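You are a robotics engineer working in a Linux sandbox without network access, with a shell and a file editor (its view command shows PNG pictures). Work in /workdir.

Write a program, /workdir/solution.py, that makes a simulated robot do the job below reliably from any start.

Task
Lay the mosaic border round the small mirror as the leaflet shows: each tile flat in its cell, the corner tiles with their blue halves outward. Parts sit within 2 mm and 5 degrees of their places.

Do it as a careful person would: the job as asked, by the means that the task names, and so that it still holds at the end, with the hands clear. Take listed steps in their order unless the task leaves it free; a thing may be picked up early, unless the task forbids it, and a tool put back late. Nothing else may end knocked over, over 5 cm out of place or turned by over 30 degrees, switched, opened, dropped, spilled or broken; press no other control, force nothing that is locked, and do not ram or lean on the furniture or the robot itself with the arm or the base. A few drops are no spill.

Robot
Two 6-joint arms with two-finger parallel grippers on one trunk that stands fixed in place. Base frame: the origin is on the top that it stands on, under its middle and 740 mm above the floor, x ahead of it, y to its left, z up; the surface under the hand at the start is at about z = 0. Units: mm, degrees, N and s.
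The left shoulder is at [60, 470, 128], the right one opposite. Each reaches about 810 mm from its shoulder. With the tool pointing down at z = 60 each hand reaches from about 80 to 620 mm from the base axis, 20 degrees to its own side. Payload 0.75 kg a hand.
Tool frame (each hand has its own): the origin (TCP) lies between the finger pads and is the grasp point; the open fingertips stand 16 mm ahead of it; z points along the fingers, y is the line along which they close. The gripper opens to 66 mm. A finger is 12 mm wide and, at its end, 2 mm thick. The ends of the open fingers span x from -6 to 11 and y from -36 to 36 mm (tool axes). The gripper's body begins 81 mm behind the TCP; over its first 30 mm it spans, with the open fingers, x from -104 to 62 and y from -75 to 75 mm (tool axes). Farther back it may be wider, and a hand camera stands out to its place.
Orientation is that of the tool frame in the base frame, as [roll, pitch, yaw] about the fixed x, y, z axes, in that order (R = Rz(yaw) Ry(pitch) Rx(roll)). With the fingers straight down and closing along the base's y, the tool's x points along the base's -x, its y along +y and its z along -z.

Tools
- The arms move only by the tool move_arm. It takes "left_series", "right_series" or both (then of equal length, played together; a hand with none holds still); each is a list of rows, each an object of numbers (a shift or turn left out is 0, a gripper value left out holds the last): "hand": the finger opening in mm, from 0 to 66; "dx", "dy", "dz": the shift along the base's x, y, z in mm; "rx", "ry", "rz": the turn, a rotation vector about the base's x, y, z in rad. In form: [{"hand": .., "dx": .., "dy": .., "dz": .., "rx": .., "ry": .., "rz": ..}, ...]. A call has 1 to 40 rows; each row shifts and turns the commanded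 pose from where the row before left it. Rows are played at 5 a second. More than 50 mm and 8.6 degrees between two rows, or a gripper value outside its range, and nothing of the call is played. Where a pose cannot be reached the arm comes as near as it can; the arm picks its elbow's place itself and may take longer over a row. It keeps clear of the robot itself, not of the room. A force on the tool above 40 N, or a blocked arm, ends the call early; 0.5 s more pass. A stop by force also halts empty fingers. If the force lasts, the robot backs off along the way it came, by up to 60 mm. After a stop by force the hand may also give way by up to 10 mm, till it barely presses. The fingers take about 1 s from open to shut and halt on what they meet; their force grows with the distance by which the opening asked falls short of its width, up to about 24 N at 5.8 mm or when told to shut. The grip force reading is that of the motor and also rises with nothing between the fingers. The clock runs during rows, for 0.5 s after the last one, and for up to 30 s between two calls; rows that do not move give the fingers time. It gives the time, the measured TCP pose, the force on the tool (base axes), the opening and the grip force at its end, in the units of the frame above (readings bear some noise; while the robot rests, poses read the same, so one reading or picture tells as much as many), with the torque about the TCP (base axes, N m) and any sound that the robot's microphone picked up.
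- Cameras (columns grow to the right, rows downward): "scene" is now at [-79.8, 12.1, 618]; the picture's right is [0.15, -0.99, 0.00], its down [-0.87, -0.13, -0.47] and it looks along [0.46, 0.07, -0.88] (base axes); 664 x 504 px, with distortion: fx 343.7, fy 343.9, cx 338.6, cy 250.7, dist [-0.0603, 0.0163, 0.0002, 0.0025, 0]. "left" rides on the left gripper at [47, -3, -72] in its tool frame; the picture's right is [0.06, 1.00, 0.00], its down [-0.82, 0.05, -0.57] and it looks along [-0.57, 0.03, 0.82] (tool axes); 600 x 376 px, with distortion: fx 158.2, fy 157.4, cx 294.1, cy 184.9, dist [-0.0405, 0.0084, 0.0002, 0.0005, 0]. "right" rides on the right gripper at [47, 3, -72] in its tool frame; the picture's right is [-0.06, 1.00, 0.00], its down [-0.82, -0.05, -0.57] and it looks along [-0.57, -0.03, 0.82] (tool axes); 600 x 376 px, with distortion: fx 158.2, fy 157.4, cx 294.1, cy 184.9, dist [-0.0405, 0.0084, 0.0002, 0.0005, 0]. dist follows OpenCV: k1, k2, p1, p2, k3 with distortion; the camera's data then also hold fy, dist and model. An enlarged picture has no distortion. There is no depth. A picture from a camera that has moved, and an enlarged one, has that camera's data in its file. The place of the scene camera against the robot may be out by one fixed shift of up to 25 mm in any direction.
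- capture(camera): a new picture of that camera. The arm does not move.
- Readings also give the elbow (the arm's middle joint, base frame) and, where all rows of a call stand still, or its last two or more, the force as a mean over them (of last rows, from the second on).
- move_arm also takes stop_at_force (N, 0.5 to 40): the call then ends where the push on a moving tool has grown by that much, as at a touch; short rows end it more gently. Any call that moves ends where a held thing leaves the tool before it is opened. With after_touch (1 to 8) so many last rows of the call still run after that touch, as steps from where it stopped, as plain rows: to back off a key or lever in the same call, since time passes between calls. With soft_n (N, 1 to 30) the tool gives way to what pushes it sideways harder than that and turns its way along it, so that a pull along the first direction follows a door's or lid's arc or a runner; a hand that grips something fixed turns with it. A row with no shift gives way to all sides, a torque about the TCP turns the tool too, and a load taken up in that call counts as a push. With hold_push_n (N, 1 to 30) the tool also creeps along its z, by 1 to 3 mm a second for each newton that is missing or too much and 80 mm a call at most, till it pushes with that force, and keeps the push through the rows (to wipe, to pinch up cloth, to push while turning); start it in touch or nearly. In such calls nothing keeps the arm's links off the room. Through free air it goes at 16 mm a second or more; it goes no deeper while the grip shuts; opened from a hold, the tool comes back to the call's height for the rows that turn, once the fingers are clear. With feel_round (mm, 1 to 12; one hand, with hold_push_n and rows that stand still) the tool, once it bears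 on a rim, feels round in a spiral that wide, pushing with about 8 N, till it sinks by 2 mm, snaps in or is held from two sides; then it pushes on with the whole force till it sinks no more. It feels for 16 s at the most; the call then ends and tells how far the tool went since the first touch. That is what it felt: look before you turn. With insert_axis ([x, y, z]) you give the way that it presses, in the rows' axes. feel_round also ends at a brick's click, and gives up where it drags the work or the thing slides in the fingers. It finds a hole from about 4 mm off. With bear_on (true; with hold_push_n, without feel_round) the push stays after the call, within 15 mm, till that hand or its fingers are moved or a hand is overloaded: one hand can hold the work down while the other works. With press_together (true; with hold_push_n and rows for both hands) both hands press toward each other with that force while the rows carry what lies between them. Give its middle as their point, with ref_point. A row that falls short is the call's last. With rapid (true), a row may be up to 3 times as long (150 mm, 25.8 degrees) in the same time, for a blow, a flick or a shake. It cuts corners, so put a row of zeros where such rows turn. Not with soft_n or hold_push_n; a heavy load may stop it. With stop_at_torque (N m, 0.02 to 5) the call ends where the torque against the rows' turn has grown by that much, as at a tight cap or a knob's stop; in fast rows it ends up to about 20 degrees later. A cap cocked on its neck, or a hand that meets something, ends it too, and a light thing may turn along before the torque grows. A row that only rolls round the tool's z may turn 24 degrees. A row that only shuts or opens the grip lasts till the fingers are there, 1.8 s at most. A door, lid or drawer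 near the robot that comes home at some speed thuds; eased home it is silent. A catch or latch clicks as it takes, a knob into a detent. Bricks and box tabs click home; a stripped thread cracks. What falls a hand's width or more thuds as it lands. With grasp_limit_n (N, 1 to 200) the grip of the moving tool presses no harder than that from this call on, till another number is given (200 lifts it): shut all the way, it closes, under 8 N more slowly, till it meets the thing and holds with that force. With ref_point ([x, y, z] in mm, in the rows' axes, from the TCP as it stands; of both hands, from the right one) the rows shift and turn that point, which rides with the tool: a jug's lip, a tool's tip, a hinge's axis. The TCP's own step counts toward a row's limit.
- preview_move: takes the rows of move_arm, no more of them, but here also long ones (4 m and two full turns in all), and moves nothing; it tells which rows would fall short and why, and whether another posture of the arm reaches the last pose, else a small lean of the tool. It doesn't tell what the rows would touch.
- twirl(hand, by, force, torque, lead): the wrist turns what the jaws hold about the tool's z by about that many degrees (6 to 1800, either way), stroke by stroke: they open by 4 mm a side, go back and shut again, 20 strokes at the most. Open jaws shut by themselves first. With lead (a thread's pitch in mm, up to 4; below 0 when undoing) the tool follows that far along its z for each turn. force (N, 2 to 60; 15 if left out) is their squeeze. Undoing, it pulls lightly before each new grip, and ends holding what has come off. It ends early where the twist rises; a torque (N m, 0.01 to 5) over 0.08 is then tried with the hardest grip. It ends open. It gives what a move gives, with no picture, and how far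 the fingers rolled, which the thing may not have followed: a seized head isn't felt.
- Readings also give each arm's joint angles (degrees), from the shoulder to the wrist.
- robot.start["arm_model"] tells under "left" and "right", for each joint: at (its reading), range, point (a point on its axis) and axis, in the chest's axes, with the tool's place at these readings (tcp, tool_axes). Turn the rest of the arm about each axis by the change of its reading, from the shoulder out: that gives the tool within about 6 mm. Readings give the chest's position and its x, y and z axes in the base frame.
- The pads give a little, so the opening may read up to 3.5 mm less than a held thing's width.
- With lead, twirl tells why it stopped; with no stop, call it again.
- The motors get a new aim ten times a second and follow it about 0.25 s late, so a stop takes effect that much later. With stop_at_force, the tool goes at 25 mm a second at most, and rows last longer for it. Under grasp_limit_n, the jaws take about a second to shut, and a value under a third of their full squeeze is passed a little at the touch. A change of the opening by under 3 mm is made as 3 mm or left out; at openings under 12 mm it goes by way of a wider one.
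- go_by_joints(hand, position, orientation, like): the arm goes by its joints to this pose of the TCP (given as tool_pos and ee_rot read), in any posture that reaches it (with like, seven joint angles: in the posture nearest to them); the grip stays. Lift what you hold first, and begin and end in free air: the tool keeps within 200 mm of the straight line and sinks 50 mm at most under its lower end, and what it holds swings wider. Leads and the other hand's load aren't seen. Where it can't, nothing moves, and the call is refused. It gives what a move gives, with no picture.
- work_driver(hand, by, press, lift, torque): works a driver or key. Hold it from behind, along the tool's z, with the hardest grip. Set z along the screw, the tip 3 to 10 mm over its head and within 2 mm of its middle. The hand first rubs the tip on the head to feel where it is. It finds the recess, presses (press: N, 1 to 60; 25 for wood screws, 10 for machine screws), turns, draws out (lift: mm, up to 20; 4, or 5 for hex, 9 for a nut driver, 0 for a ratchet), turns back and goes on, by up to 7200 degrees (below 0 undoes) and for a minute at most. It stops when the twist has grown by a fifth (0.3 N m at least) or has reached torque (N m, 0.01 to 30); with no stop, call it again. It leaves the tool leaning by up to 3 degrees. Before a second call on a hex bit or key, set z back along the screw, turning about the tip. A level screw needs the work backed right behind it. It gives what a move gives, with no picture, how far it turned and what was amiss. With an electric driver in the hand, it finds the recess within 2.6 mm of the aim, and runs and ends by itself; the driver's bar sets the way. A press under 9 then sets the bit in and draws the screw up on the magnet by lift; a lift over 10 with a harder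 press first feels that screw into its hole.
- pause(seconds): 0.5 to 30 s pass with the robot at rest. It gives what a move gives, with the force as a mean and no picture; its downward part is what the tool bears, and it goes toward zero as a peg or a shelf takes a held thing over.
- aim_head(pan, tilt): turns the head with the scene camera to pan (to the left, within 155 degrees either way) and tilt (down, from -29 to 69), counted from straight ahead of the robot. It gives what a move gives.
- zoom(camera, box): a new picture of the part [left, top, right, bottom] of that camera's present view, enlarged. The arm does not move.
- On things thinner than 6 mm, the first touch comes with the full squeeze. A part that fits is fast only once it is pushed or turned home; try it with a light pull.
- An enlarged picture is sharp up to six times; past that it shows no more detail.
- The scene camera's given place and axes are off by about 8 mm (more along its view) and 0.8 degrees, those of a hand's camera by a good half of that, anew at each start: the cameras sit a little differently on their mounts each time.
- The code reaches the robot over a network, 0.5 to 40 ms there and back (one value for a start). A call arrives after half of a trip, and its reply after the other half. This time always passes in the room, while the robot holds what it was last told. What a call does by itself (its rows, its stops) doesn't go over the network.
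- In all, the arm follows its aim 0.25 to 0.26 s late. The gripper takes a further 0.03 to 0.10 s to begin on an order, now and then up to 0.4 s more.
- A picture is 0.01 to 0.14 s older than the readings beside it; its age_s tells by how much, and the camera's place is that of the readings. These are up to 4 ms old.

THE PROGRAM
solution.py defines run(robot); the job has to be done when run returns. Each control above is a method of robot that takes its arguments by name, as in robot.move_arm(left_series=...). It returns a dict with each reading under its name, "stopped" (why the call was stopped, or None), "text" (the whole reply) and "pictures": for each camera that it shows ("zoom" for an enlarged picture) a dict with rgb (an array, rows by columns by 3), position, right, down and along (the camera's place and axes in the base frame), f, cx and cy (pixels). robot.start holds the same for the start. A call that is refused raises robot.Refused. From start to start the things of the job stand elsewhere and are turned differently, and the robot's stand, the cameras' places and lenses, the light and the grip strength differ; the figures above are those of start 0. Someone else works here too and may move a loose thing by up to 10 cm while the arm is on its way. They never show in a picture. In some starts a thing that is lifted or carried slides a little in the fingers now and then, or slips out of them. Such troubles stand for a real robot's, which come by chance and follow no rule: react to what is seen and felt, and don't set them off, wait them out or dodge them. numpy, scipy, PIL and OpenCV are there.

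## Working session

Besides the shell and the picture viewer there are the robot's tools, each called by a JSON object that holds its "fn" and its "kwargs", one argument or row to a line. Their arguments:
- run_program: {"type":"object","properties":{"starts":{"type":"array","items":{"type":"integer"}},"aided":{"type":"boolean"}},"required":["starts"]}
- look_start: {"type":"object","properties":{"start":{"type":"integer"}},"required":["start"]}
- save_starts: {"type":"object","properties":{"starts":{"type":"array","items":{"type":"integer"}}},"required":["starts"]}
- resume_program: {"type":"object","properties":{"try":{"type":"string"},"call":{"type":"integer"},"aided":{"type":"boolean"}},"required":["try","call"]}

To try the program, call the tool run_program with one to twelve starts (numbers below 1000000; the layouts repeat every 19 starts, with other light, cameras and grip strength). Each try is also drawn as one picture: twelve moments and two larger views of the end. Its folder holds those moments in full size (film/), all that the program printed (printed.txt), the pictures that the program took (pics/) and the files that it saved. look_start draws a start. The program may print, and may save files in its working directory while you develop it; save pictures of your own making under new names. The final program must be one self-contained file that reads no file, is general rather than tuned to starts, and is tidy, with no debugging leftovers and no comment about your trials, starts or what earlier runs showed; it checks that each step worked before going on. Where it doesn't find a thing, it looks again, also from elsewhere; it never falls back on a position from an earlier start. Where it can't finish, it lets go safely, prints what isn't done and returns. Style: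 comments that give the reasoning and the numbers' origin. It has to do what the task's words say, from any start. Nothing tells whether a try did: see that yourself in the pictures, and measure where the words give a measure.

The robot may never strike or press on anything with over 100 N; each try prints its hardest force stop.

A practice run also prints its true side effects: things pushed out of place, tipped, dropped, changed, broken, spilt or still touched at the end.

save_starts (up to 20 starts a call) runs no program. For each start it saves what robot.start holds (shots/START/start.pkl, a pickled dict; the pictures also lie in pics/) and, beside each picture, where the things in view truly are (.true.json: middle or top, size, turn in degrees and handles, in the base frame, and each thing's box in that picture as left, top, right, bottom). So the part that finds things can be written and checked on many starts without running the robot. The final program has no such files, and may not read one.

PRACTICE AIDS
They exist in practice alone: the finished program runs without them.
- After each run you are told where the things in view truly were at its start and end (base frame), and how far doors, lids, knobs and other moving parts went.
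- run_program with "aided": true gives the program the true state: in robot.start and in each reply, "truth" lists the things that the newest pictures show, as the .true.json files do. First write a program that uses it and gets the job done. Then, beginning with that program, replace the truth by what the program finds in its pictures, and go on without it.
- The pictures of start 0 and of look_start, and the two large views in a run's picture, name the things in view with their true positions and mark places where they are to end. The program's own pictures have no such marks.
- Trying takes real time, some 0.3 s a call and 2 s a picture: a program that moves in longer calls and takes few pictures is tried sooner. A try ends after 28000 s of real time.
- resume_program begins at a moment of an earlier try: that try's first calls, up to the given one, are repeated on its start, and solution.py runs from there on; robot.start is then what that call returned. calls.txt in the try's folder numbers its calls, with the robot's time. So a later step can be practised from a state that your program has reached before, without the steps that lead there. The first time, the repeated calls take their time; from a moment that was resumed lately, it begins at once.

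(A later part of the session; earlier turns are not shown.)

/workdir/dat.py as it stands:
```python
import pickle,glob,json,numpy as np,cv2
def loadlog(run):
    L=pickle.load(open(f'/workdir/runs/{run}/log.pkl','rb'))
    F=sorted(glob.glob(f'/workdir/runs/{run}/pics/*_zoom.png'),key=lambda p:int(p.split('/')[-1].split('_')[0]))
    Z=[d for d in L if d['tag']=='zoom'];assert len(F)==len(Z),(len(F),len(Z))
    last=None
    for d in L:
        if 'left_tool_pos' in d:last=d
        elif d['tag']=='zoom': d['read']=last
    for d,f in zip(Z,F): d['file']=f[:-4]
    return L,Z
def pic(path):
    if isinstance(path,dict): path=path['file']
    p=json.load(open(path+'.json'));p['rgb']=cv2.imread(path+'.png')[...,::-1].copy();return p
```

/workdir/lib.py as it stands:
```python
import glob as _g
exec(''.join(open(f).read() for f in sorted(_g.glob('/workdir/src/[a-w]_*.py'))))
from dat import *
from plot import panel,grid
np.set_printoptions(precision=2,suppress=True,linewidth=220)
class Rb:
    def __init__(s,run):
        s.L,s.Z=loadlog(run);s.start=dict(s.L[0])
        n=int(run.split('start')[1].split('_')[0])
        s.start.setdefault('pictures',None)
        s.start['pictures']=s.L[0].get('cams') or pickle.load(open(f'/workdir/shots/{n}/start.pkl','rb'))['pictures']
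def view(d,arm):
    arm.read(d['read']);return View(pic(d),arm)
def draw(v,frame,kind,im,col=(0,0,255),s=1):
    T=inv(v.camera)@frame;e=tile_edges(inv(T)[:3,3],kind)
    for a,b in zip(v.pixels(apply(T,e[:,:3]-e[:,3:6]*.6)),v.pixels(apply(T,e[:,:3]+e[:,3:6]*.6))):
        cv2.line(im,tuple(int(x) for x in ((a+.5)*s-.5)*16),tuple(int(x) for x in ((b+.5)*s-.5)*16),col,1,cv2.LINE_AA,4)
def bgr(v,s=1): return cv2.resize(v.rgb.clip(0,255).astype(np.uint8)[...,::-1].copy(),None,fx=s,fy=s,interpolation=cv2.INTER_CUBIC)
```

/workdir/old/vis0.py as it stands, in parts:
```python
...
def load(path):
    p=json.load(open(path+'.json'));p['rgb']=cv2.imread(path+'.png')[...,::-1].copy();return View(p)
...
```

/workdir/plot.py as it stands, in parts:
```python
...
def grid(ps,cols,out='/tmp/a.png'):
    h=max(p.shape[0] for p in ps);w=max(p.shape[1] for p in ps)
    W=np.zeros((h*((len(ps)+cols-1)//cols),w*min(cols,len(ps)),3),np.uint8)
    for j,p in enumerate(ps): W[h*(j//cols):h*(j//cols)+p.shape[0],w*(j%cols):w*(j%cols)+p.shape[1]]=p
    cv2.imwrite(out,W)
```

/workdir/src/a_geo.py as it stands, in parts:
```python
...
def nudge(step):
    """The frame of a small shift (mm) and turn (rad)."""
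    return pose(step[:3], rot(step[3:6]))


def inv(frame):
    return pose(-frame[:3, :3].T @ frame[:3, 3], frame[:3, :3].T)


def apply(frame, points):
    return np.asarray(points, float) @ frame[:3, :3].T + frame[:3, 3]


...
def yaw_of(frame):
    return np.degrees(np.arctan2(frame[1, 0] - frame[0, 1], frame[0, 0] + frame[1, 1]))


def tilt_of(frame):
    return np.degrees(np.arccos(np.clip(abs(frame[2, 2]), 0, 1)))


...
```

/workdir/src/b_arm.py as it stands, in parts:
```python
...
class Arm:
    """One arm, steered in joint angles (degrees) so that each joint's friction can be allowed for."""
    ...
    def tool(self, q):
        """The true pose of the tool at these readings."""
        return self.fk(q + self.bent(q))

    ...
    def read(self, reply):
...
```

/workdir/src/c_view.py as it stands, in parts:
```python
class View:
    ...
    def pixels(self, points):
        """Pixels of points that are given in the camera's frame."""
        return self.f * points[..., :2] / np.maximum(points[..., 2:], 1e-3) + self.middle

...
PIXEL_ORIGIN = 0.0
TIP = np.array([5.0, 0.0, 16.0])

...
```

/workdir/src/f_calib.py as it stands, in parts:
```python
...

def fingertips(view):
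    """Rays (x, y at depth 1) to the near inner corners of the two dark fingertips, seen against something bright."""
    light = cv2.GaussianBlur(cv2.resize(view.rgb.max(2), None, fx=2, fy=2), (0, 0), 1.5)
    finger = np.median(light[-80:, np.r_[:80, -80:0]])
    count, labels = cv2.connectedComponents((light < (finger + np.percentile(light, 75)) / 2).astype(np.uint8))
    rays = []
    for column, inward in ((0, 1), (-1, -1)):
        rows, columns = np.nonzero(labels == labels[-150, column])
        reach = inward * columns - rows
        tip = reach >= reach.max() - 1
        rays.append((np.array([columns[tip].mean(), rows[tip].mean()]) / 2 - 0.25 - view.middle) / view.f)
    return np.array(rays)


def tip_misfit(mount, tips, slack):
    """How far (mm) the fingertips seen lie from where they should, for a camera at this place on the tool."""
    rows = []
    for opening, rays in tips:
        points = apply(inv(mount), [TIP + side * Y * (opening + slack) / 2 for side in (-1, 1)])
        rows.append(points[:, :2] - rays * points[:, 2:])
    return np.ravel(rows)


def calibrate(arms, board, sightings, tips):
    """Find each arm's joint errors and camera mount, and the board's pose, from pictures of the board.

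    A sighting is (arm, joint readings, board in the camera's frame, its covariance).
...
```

View /tmp/a.png

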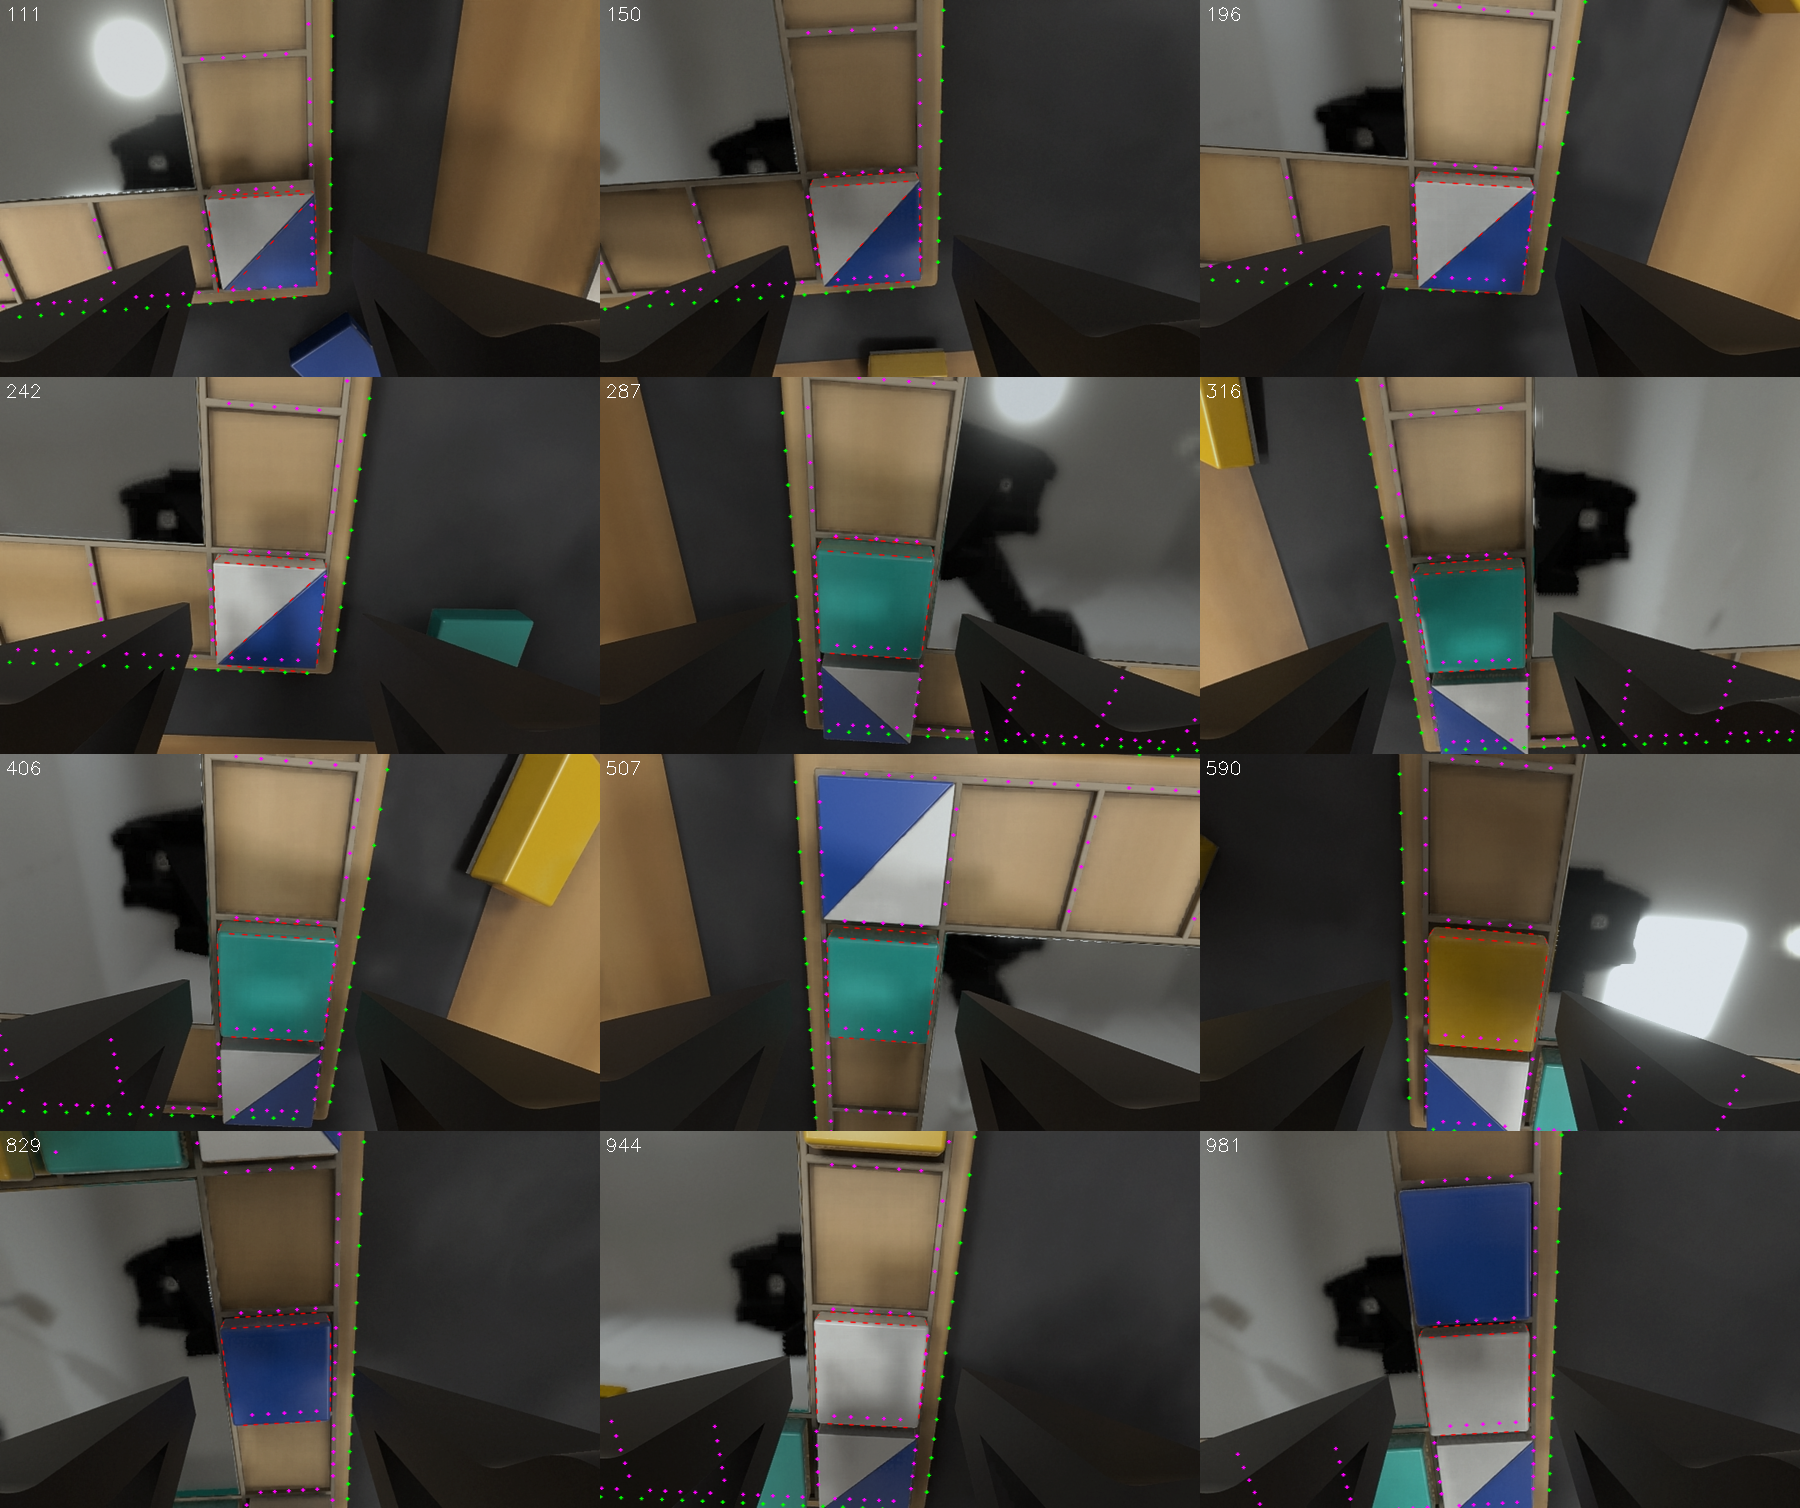

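```bash
cd /workdir && sed -i 's/^TIP = np.array(\[5.0, 0.0, 16.0\])/TIP = np.array([8.0, 0.0, 16.0])/' src/c_view.py && cat > t10.py <<'EOF'
from lib import *
import sys
ims=[]
for run in sys.argv[1:]:
    rb=Rb(run);arms={n:Arm(rb,n) for n in('left','right')}
    for d in rb.Z:
        if d['kind']!='finger':continue
        a=arms[d['hand']];v=view(d,a);r=fingertips(v);im=bgr(v)
        for p in r*v.f+v.middle: cv2.circle(im,tuple(int(x) for x in p),5,(0,0,255),1)
        for s in (-1,1): cv2.circle(im,tuple(int(x) for x in v.pixels(apply(inv(a.mount),TIP+s*Y*v.opening/2))),5,(0,255,0),1)
        cv2.putText(im,run+' %d'%d['n'],(5,20),0,.6,(255,255,255));ims.append(cv2.resize(im,None,fx=.66,fy=.66))
print(len(ims));grid(ims[:24],4)
EOF
python3 t10.py 009_start12 009_start3 009_start0
```

```text
20
```

View /tmp/a.png

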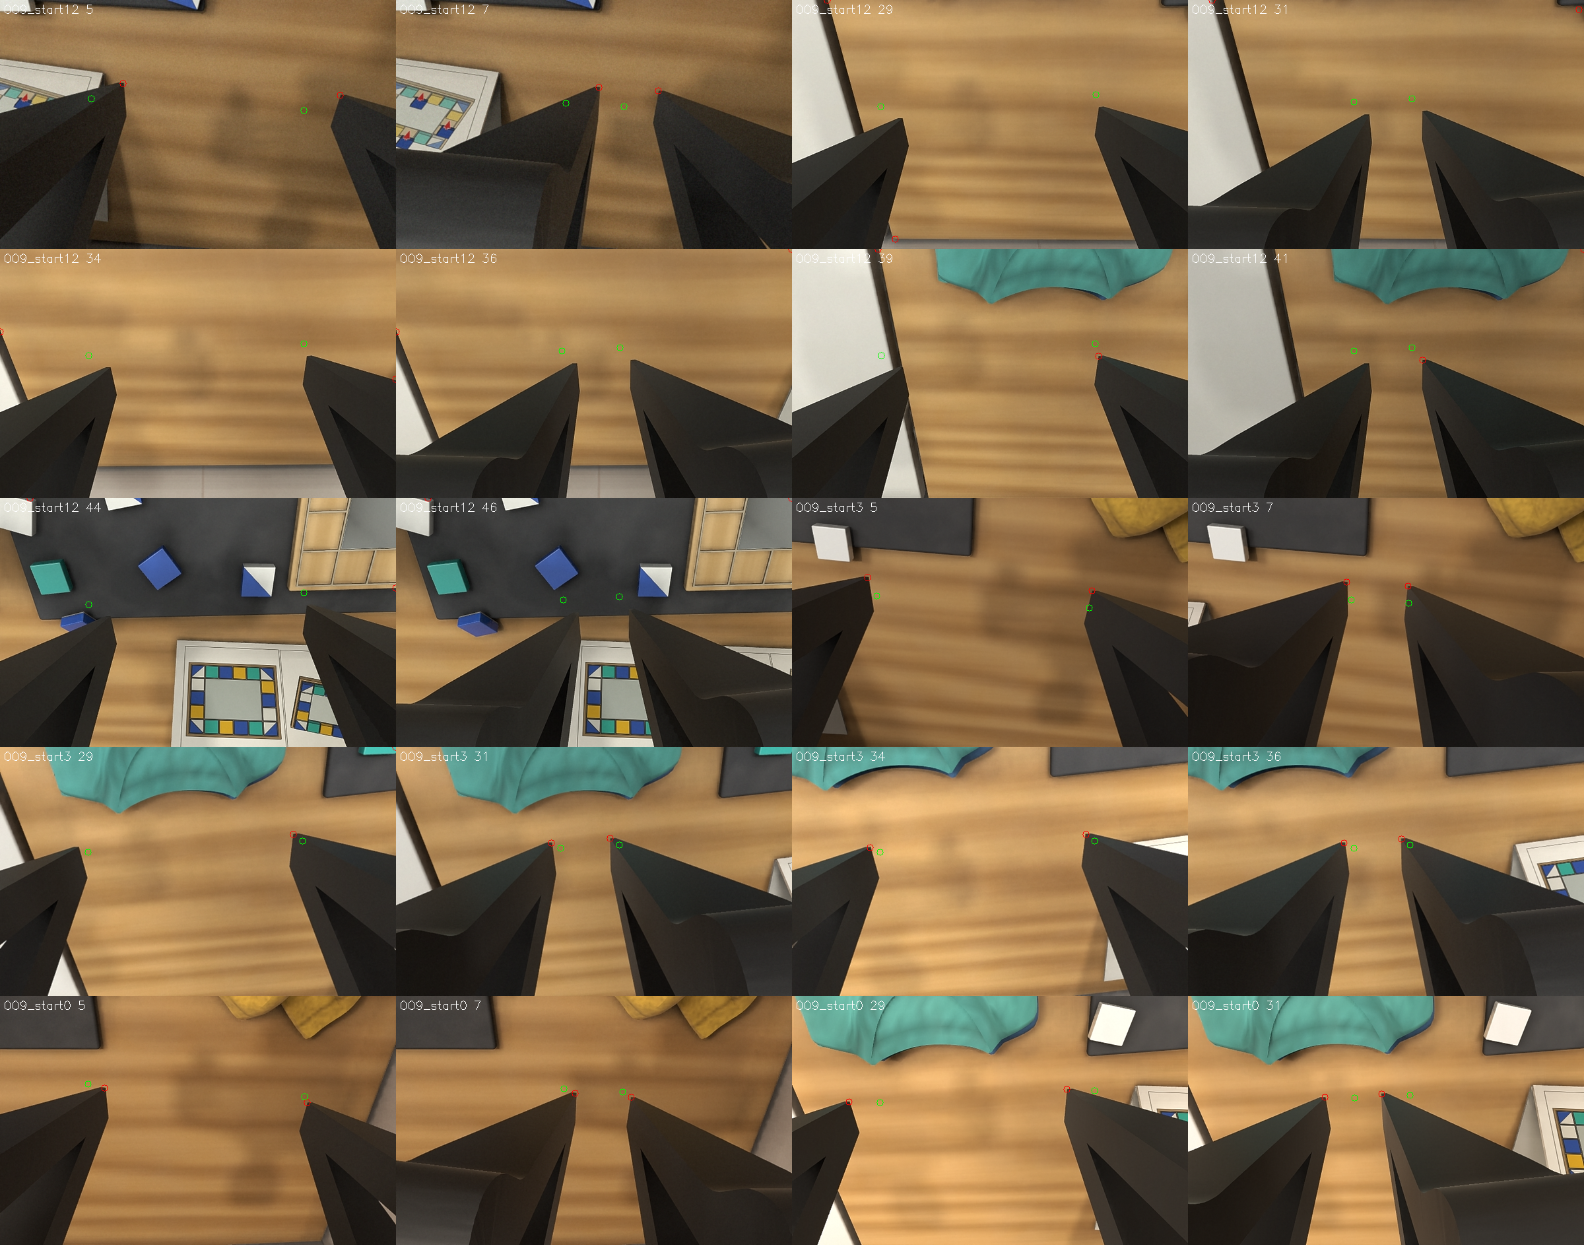

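```bash
cd /workdir && python3 - <<'EOF'
s=open('src/f_calib.py').read()
a=s.index('def fingertips');b=s.index('def tip_misfit')
s=s[:a]+'''def fingertips(view):
    """Rays (x, y at depth 1) to the near inner corners of the two fingertips, seen against something bright.

    Each is a dark wedge that opens from straight down to about 70 degrees outward.
    """
    light = cv2.GaussianBlur(view.rgb.max(2), (0, 0), 0.8)
    x, y = np.meshgrid(*[np.arange(-24, 25)] * 2)
    columns, rows = np.meshgrid(*map(np.arange, view.size))
    rays = []
    for side in (-1, 1):
        angle = np.degrees(np.arctan2(side * x, y)) % 360
        sectors = [(angle > low) & (angle < high) & (np.hypot(x, y) < 24)
                   for low, high in ((10, 58), (95, 170), (170, 260), (260, 335))]
        dark, *bright = [cv2.filter2D(light, -1, (sector / sector.sum()).astype(np.float32)) for sector in sectors]
        given = view.pixels(apply(inv(view.arm.given_mount), TIP + side * Y * view.opening / 2))
        score = np.min(bright, 0) / (dark + 10) * (np.hypot(columns - given[0], rows - given[1]) < 100)
        row, column = np.unravel_index(score.argmax(), score.shape)
        patch = cv2.resize(cv2.getRectSubPix(light, (21, 21), (float(column), float(row))), None, fx=4, fy=4)
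        inside = np.argwhere(patch <= max((dark + np.min(bright, 0))[row, column] / 2, patch.min()))[:, ::-1]
        depth = inside @ (side, 1)
        tip = (inside[depth <= depth.min() + 2].mean(0) - 41.5) / 4 + (column, row)
        rays.append((tip - view.middle) / view.f)
    return np.array(rays)


'''+s[b:]
open('src/f_calib.py','w').write(s)
EOF
python3 t10.py 009_start12 009_start3 009_start0
cat > t11.py <<'EOF'
from lib import *
import sys
for run in sys.argv[1:]:
    rb=Rb(run);arms={n:Arm(rb,n) for n in('left','right')}
    F=[d for d in rb.Z if d['kind']=='finger'];tips={}
    for d1,d2 in zip(F[::2],F[1::2]):
        a=arms[d1['hand']];T=[]
        for d in (d1,d2): v=view(d,a);T.append((v.opening,fingertips(v)))
        fit=least_squares(lambda v: np.r_[tip_misfit(a.given_mount @ nudge(v), T, v[6]) / 0.2, v / [5, 5, 5, 0.01, 0.01, 0.01, 0.7]], np.zeros(7))
        print(run,d1['n'],a.name,'cost %.1f'%fit.cost,(a.given_mount@nudge(fit.x))[:3,3],fit.x[6].round(2));tips.setdefault(a.name,T)
    C=[d for d in rb.L if 'cal' in d]
    if C:
        S=[(arms[s[0]],*s[1:]) for s in C[0]['sightings']]
        b=arms['left'].tool(S[0][1])@arms['left'].mount@S[0][2]
        b,m=calibrate(list(arms.values()),b,S,tips);print(b[:3,3],yaw_of(b),tilt_of(b),np.array(m))
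        for a in arms.values(): print('   ',a.errors,a.mount[:3,3])
EOF
python3 t11.py 009_start12 009_start3 009_start0; grep -h "small mirror" /tmp/all.txt | head -4
```

```text
20
009_start12 5 left cost 2.2 [ 44.05 -11.93 -72.46] 0.17
009_start12 29 right cost 2.2 [ 54.44  -0.43 -77.89] 0.14
009_start12 34 right cost 2.3 [ 54.46  -0.36 -77.94] 0.2
009_start12 39 right cost 4.4 [ 54.    -0.62 -77.43] 0.12
009_start12 44 right cost 3310.6 [ 32.55  18.62 -44.04] -18.9
009_start3 5 left cost 0.9 [ 43.15  -0.48 -70.48] 0.11
009_start3 29 right cost 0.6 [ 45.72   5.32 -72.83] 0.07
009_start3 34 right cost 0.5 [ 45.73   5.34 -72.83] 0.1
[340.95  58.71  28.89] -90.09062224892212 0.8179227333860211 [0.75 0.65 0.48 0.61 0.42 0.43 0.98 0.9  0.3  0.63 0.64 0.49]
    [-0.65 -0.96  0.48  1.14 -0.91 -0.12  0.1   0.16] [ 42.62  -0.43 -70.66]
    [-1.33 -0.67 -0.63  3.36  0.34  0.45 -0.03 -0.  ] [ 45.34   5.36 -73.55]
009_start0 5 left cost 2.4 [ 49.47  -5.85 -77.51] 0.13
009_start0 29 right cost 1.5 [ 46.47  10.45 -71.09] 0.24
[285.53  13.74  23.69] -2.12378108565239 0.25929893714426755 [0.6  0.22 0.77 0.39 0.65 0.48 0.33 0.41 0.67 0.63 0.43 0.93]
    [ 1.98  0.35 -0.27 -4.39  0.27 -1.1   0.04 -0.08] [ 49.97  -5.83 -77.11]
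    [ 0.6   0.27  0.22 -1.43  0.57  2.31 -0.15 -0.14] [ 46.17  10.86 -70.98]
     small mirror board [290.0, 13.0, 17.0] [198.0, 167.0, 15.0] -2.0 0 [10.0, 25.0]
     small mirror board [285.0, 58.0, 17.0] [198.0, 167.0, 15.0] -90.0 0 [10.0, 25.0]
     small mirror board [335.0, 8.0, 17.0] [198.0, 167.0, 15.0] -90.0 0 [10.0, 25.0]
     small mirror board [335.0, 58.0, 17.0] [198.0, 167.0, 15.0] -90.0 0 [10.0, 25.0]
```

View /tmp/a.png

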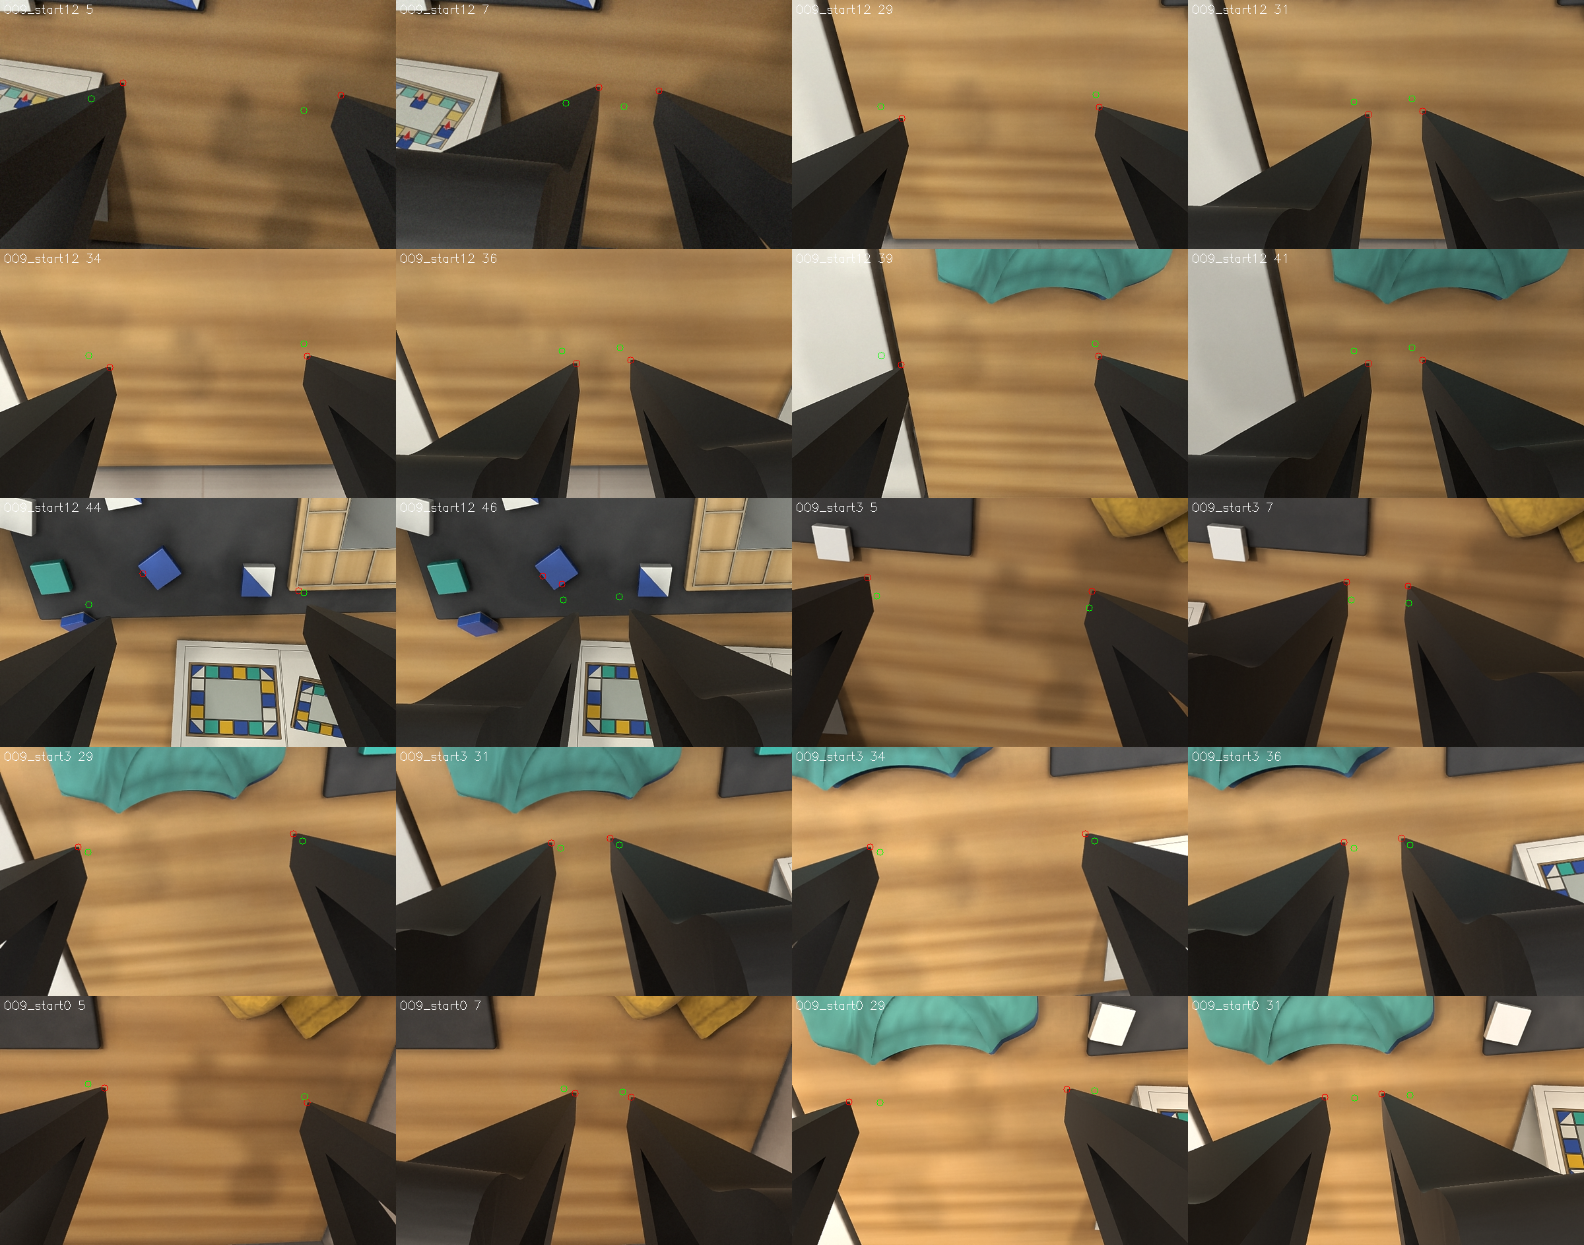

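```bash
cd /workdir && cat > t12.py <<'EOF'
from lib import *
import sys
for run in sys.argv[1:]:
    L=pickle.load(open('runs/%s/log.pkl'%run,'rb'))
    for name,sel in (('free',True),('contact',False)):
        F=np.array([d[d['hand']+'_ft_force'] for d in L if 'goal' in d and d['free']==sel and not d['stopped']])
        print(run,name,len(F),'Fz pct',np.percentile(F[:,2],[0,1,10,50,90,95,99,100]),'Fxy',np.percentile(np.linalg.norm(F[:,:2],axis=1),[50,90,99]))
    print([ (d['n'],d[d['hand']+'_ft_force'][2],round((d['q']-d['goal'])[1],2)) for d in L if 'goal' in d and d[d['hand']+'_ft_force'][2]>8][:40])
EOF
python3 t12.py 009_start0 009_start3; python3 -c "
import pickle;s=pickle.load(open('/workdir/shots/0/start.pkl','rb'));print(s.keys());print({k:v for k,v in s['pictures']['left'].items() if k!='rgb'})"
```

```text
009_start0 free 505 Fz pct [-5.6  -5.   -3.6  -0.5   3.2   3.98 19.29 30.5 ] Fxy [ 2.69  8.27 13.61]
009_start0 contact 33 Fz pct [-3.7  -3.25 -1.2   2.1   6.06  7.28  9.22  9.8 ] Fxy [2.63 6.03 8.89]
[(167, 10.3, np.float64(-0.29)), (283, 9.3, np.float64(-0.46)), (609, 9.8, np.float64(-0.32)), (719, 18.3, np.float64(-0.9)), (721, 17.8, np.float64(-1.04)), (722, 17.8, np.float64(-0.74)), (723, 21.6, np.float64(-0.72)), (725, 25.7, np.float64(-0.84)), (726, 27.1, np.float64(-0.47)), (727, 30.5, np.float64(-0.14)), (743, 14.5, np.float64(-0.22)), (745, 19.1, np.float64(-0.56)), (746, 18.3, np.float64(-0.73)), (747, 19.3, np.float64(-0.71)), (748, 28.9, np.float64(-1.14))]
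009_start3 free 591 Fz pct [-5.7  -4.91 -3.6  -0.3   3.9  19.85 32.24 36.  ] Fxy [ 3.26 10.12 15.28]
009_start3 contact 33 Fz pct [-2.4  -2.4  -1.66  2.    5.6   6.2   7.04  7.3 ] Fxy [ 2.9   6.4  11.66]
[(210, 12.2, np.float64(-0.56)), (333, 13.3, np.float64(-0.35)), (421, 8.6, np.float64(-0.14)), (425, 9.4, np.float64(-0.04)), (427, 15.7, np.float64(-0.57)), (428, 16.3, np.float64(-0.23)), (429, 17.2, np.float64(-0.34)), (431, 20.1, np.float64(-0.46)), (432, 27.1, np.float64(-0.58)), (433, 26.4, np.float64(-0.41)), (435, 31.4, np.float64(-0.14)), (436, 28.7, np.float64(-0.15)), (437, 32.1, np.float64(-0.42)), (481, 12.9, np.float64(-0.71)), (531, 15.7, np.float64(-0.39)), (604, 10.5, np.float64(-0.32)), (696, 12.2, np.float64(0.12)), (698, 9.5, np.float64(-0.57)), (699, 9.4, np.float64(-0.48)), (700, 12.6, np.float64(-0.57)), (702, 16.0, np.float64(-0.45)), (703, 16.1, np.float64(-0.24)), (704, 20.8, np.float64(-0.55)), (706, 22.3, np.float64(-0.43)), (707, 22.6, np.float64(0.12)), (708, 26.4, np.float64(-0.16)), (710, 27.2, np.float64(-0.16)), (711, 28.0, np.float64(-0.45)), (712, 30.4, np.float64(-0.06)), (714, 33.5, np.float64(-0.53)), (715, 35.3, np.float64(-0.24)), (716, 34.8, np.float64(0.01)), (756, 10.1, np.float64(-0.71)), (758, 12.1, np.float64(-0.7)), (759, 16.2, np.float64(-0.47)), (760, 19.6, np.float64(-0.61)), (762, 22.8, np.float64(-0.29)), (763, 25.1, np.float64(-0.22)), (764, 25.2, np.float64(-0.29)), (766, 28.0, np.float64(-0.81))]
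dict_keys(['stopped', 'text', 'clock', 'left_tool_pos', 'left_ee_rot', 'left_ft_force', 'left_wrist_torque', 'left_opening', 'left_finger_force', 'left_joint angles', 'left_elbow', 'right_tool_pos', 'right_ee_rot', 'right_ft_force', 'right_wrist_torque', 'right_opening', 'right_finger_force', 'right_joint angles', 'right_elbow', 'chest position', 'chest axes', 'head pan, tilt', 'pictures', 'arm_model'])
{'position': array([294.8,  95. , 295.3]), 'right': array([-0.0584,  0.9982,  0.0118]), 'down': array([0.8209, 0.0413, 0.5696]), 'along': array([ 0.5681,  0.0429, -0.8219]), 'f': 158.2, 'cx': 294.1, 'cy': 184.9, 'fy': 157.4, 'dist': array([-0.0405,  0.0084,  0.0002,  0.0005,  0.    ]), 'model': 'radial', 'age_s': 0.025}
```

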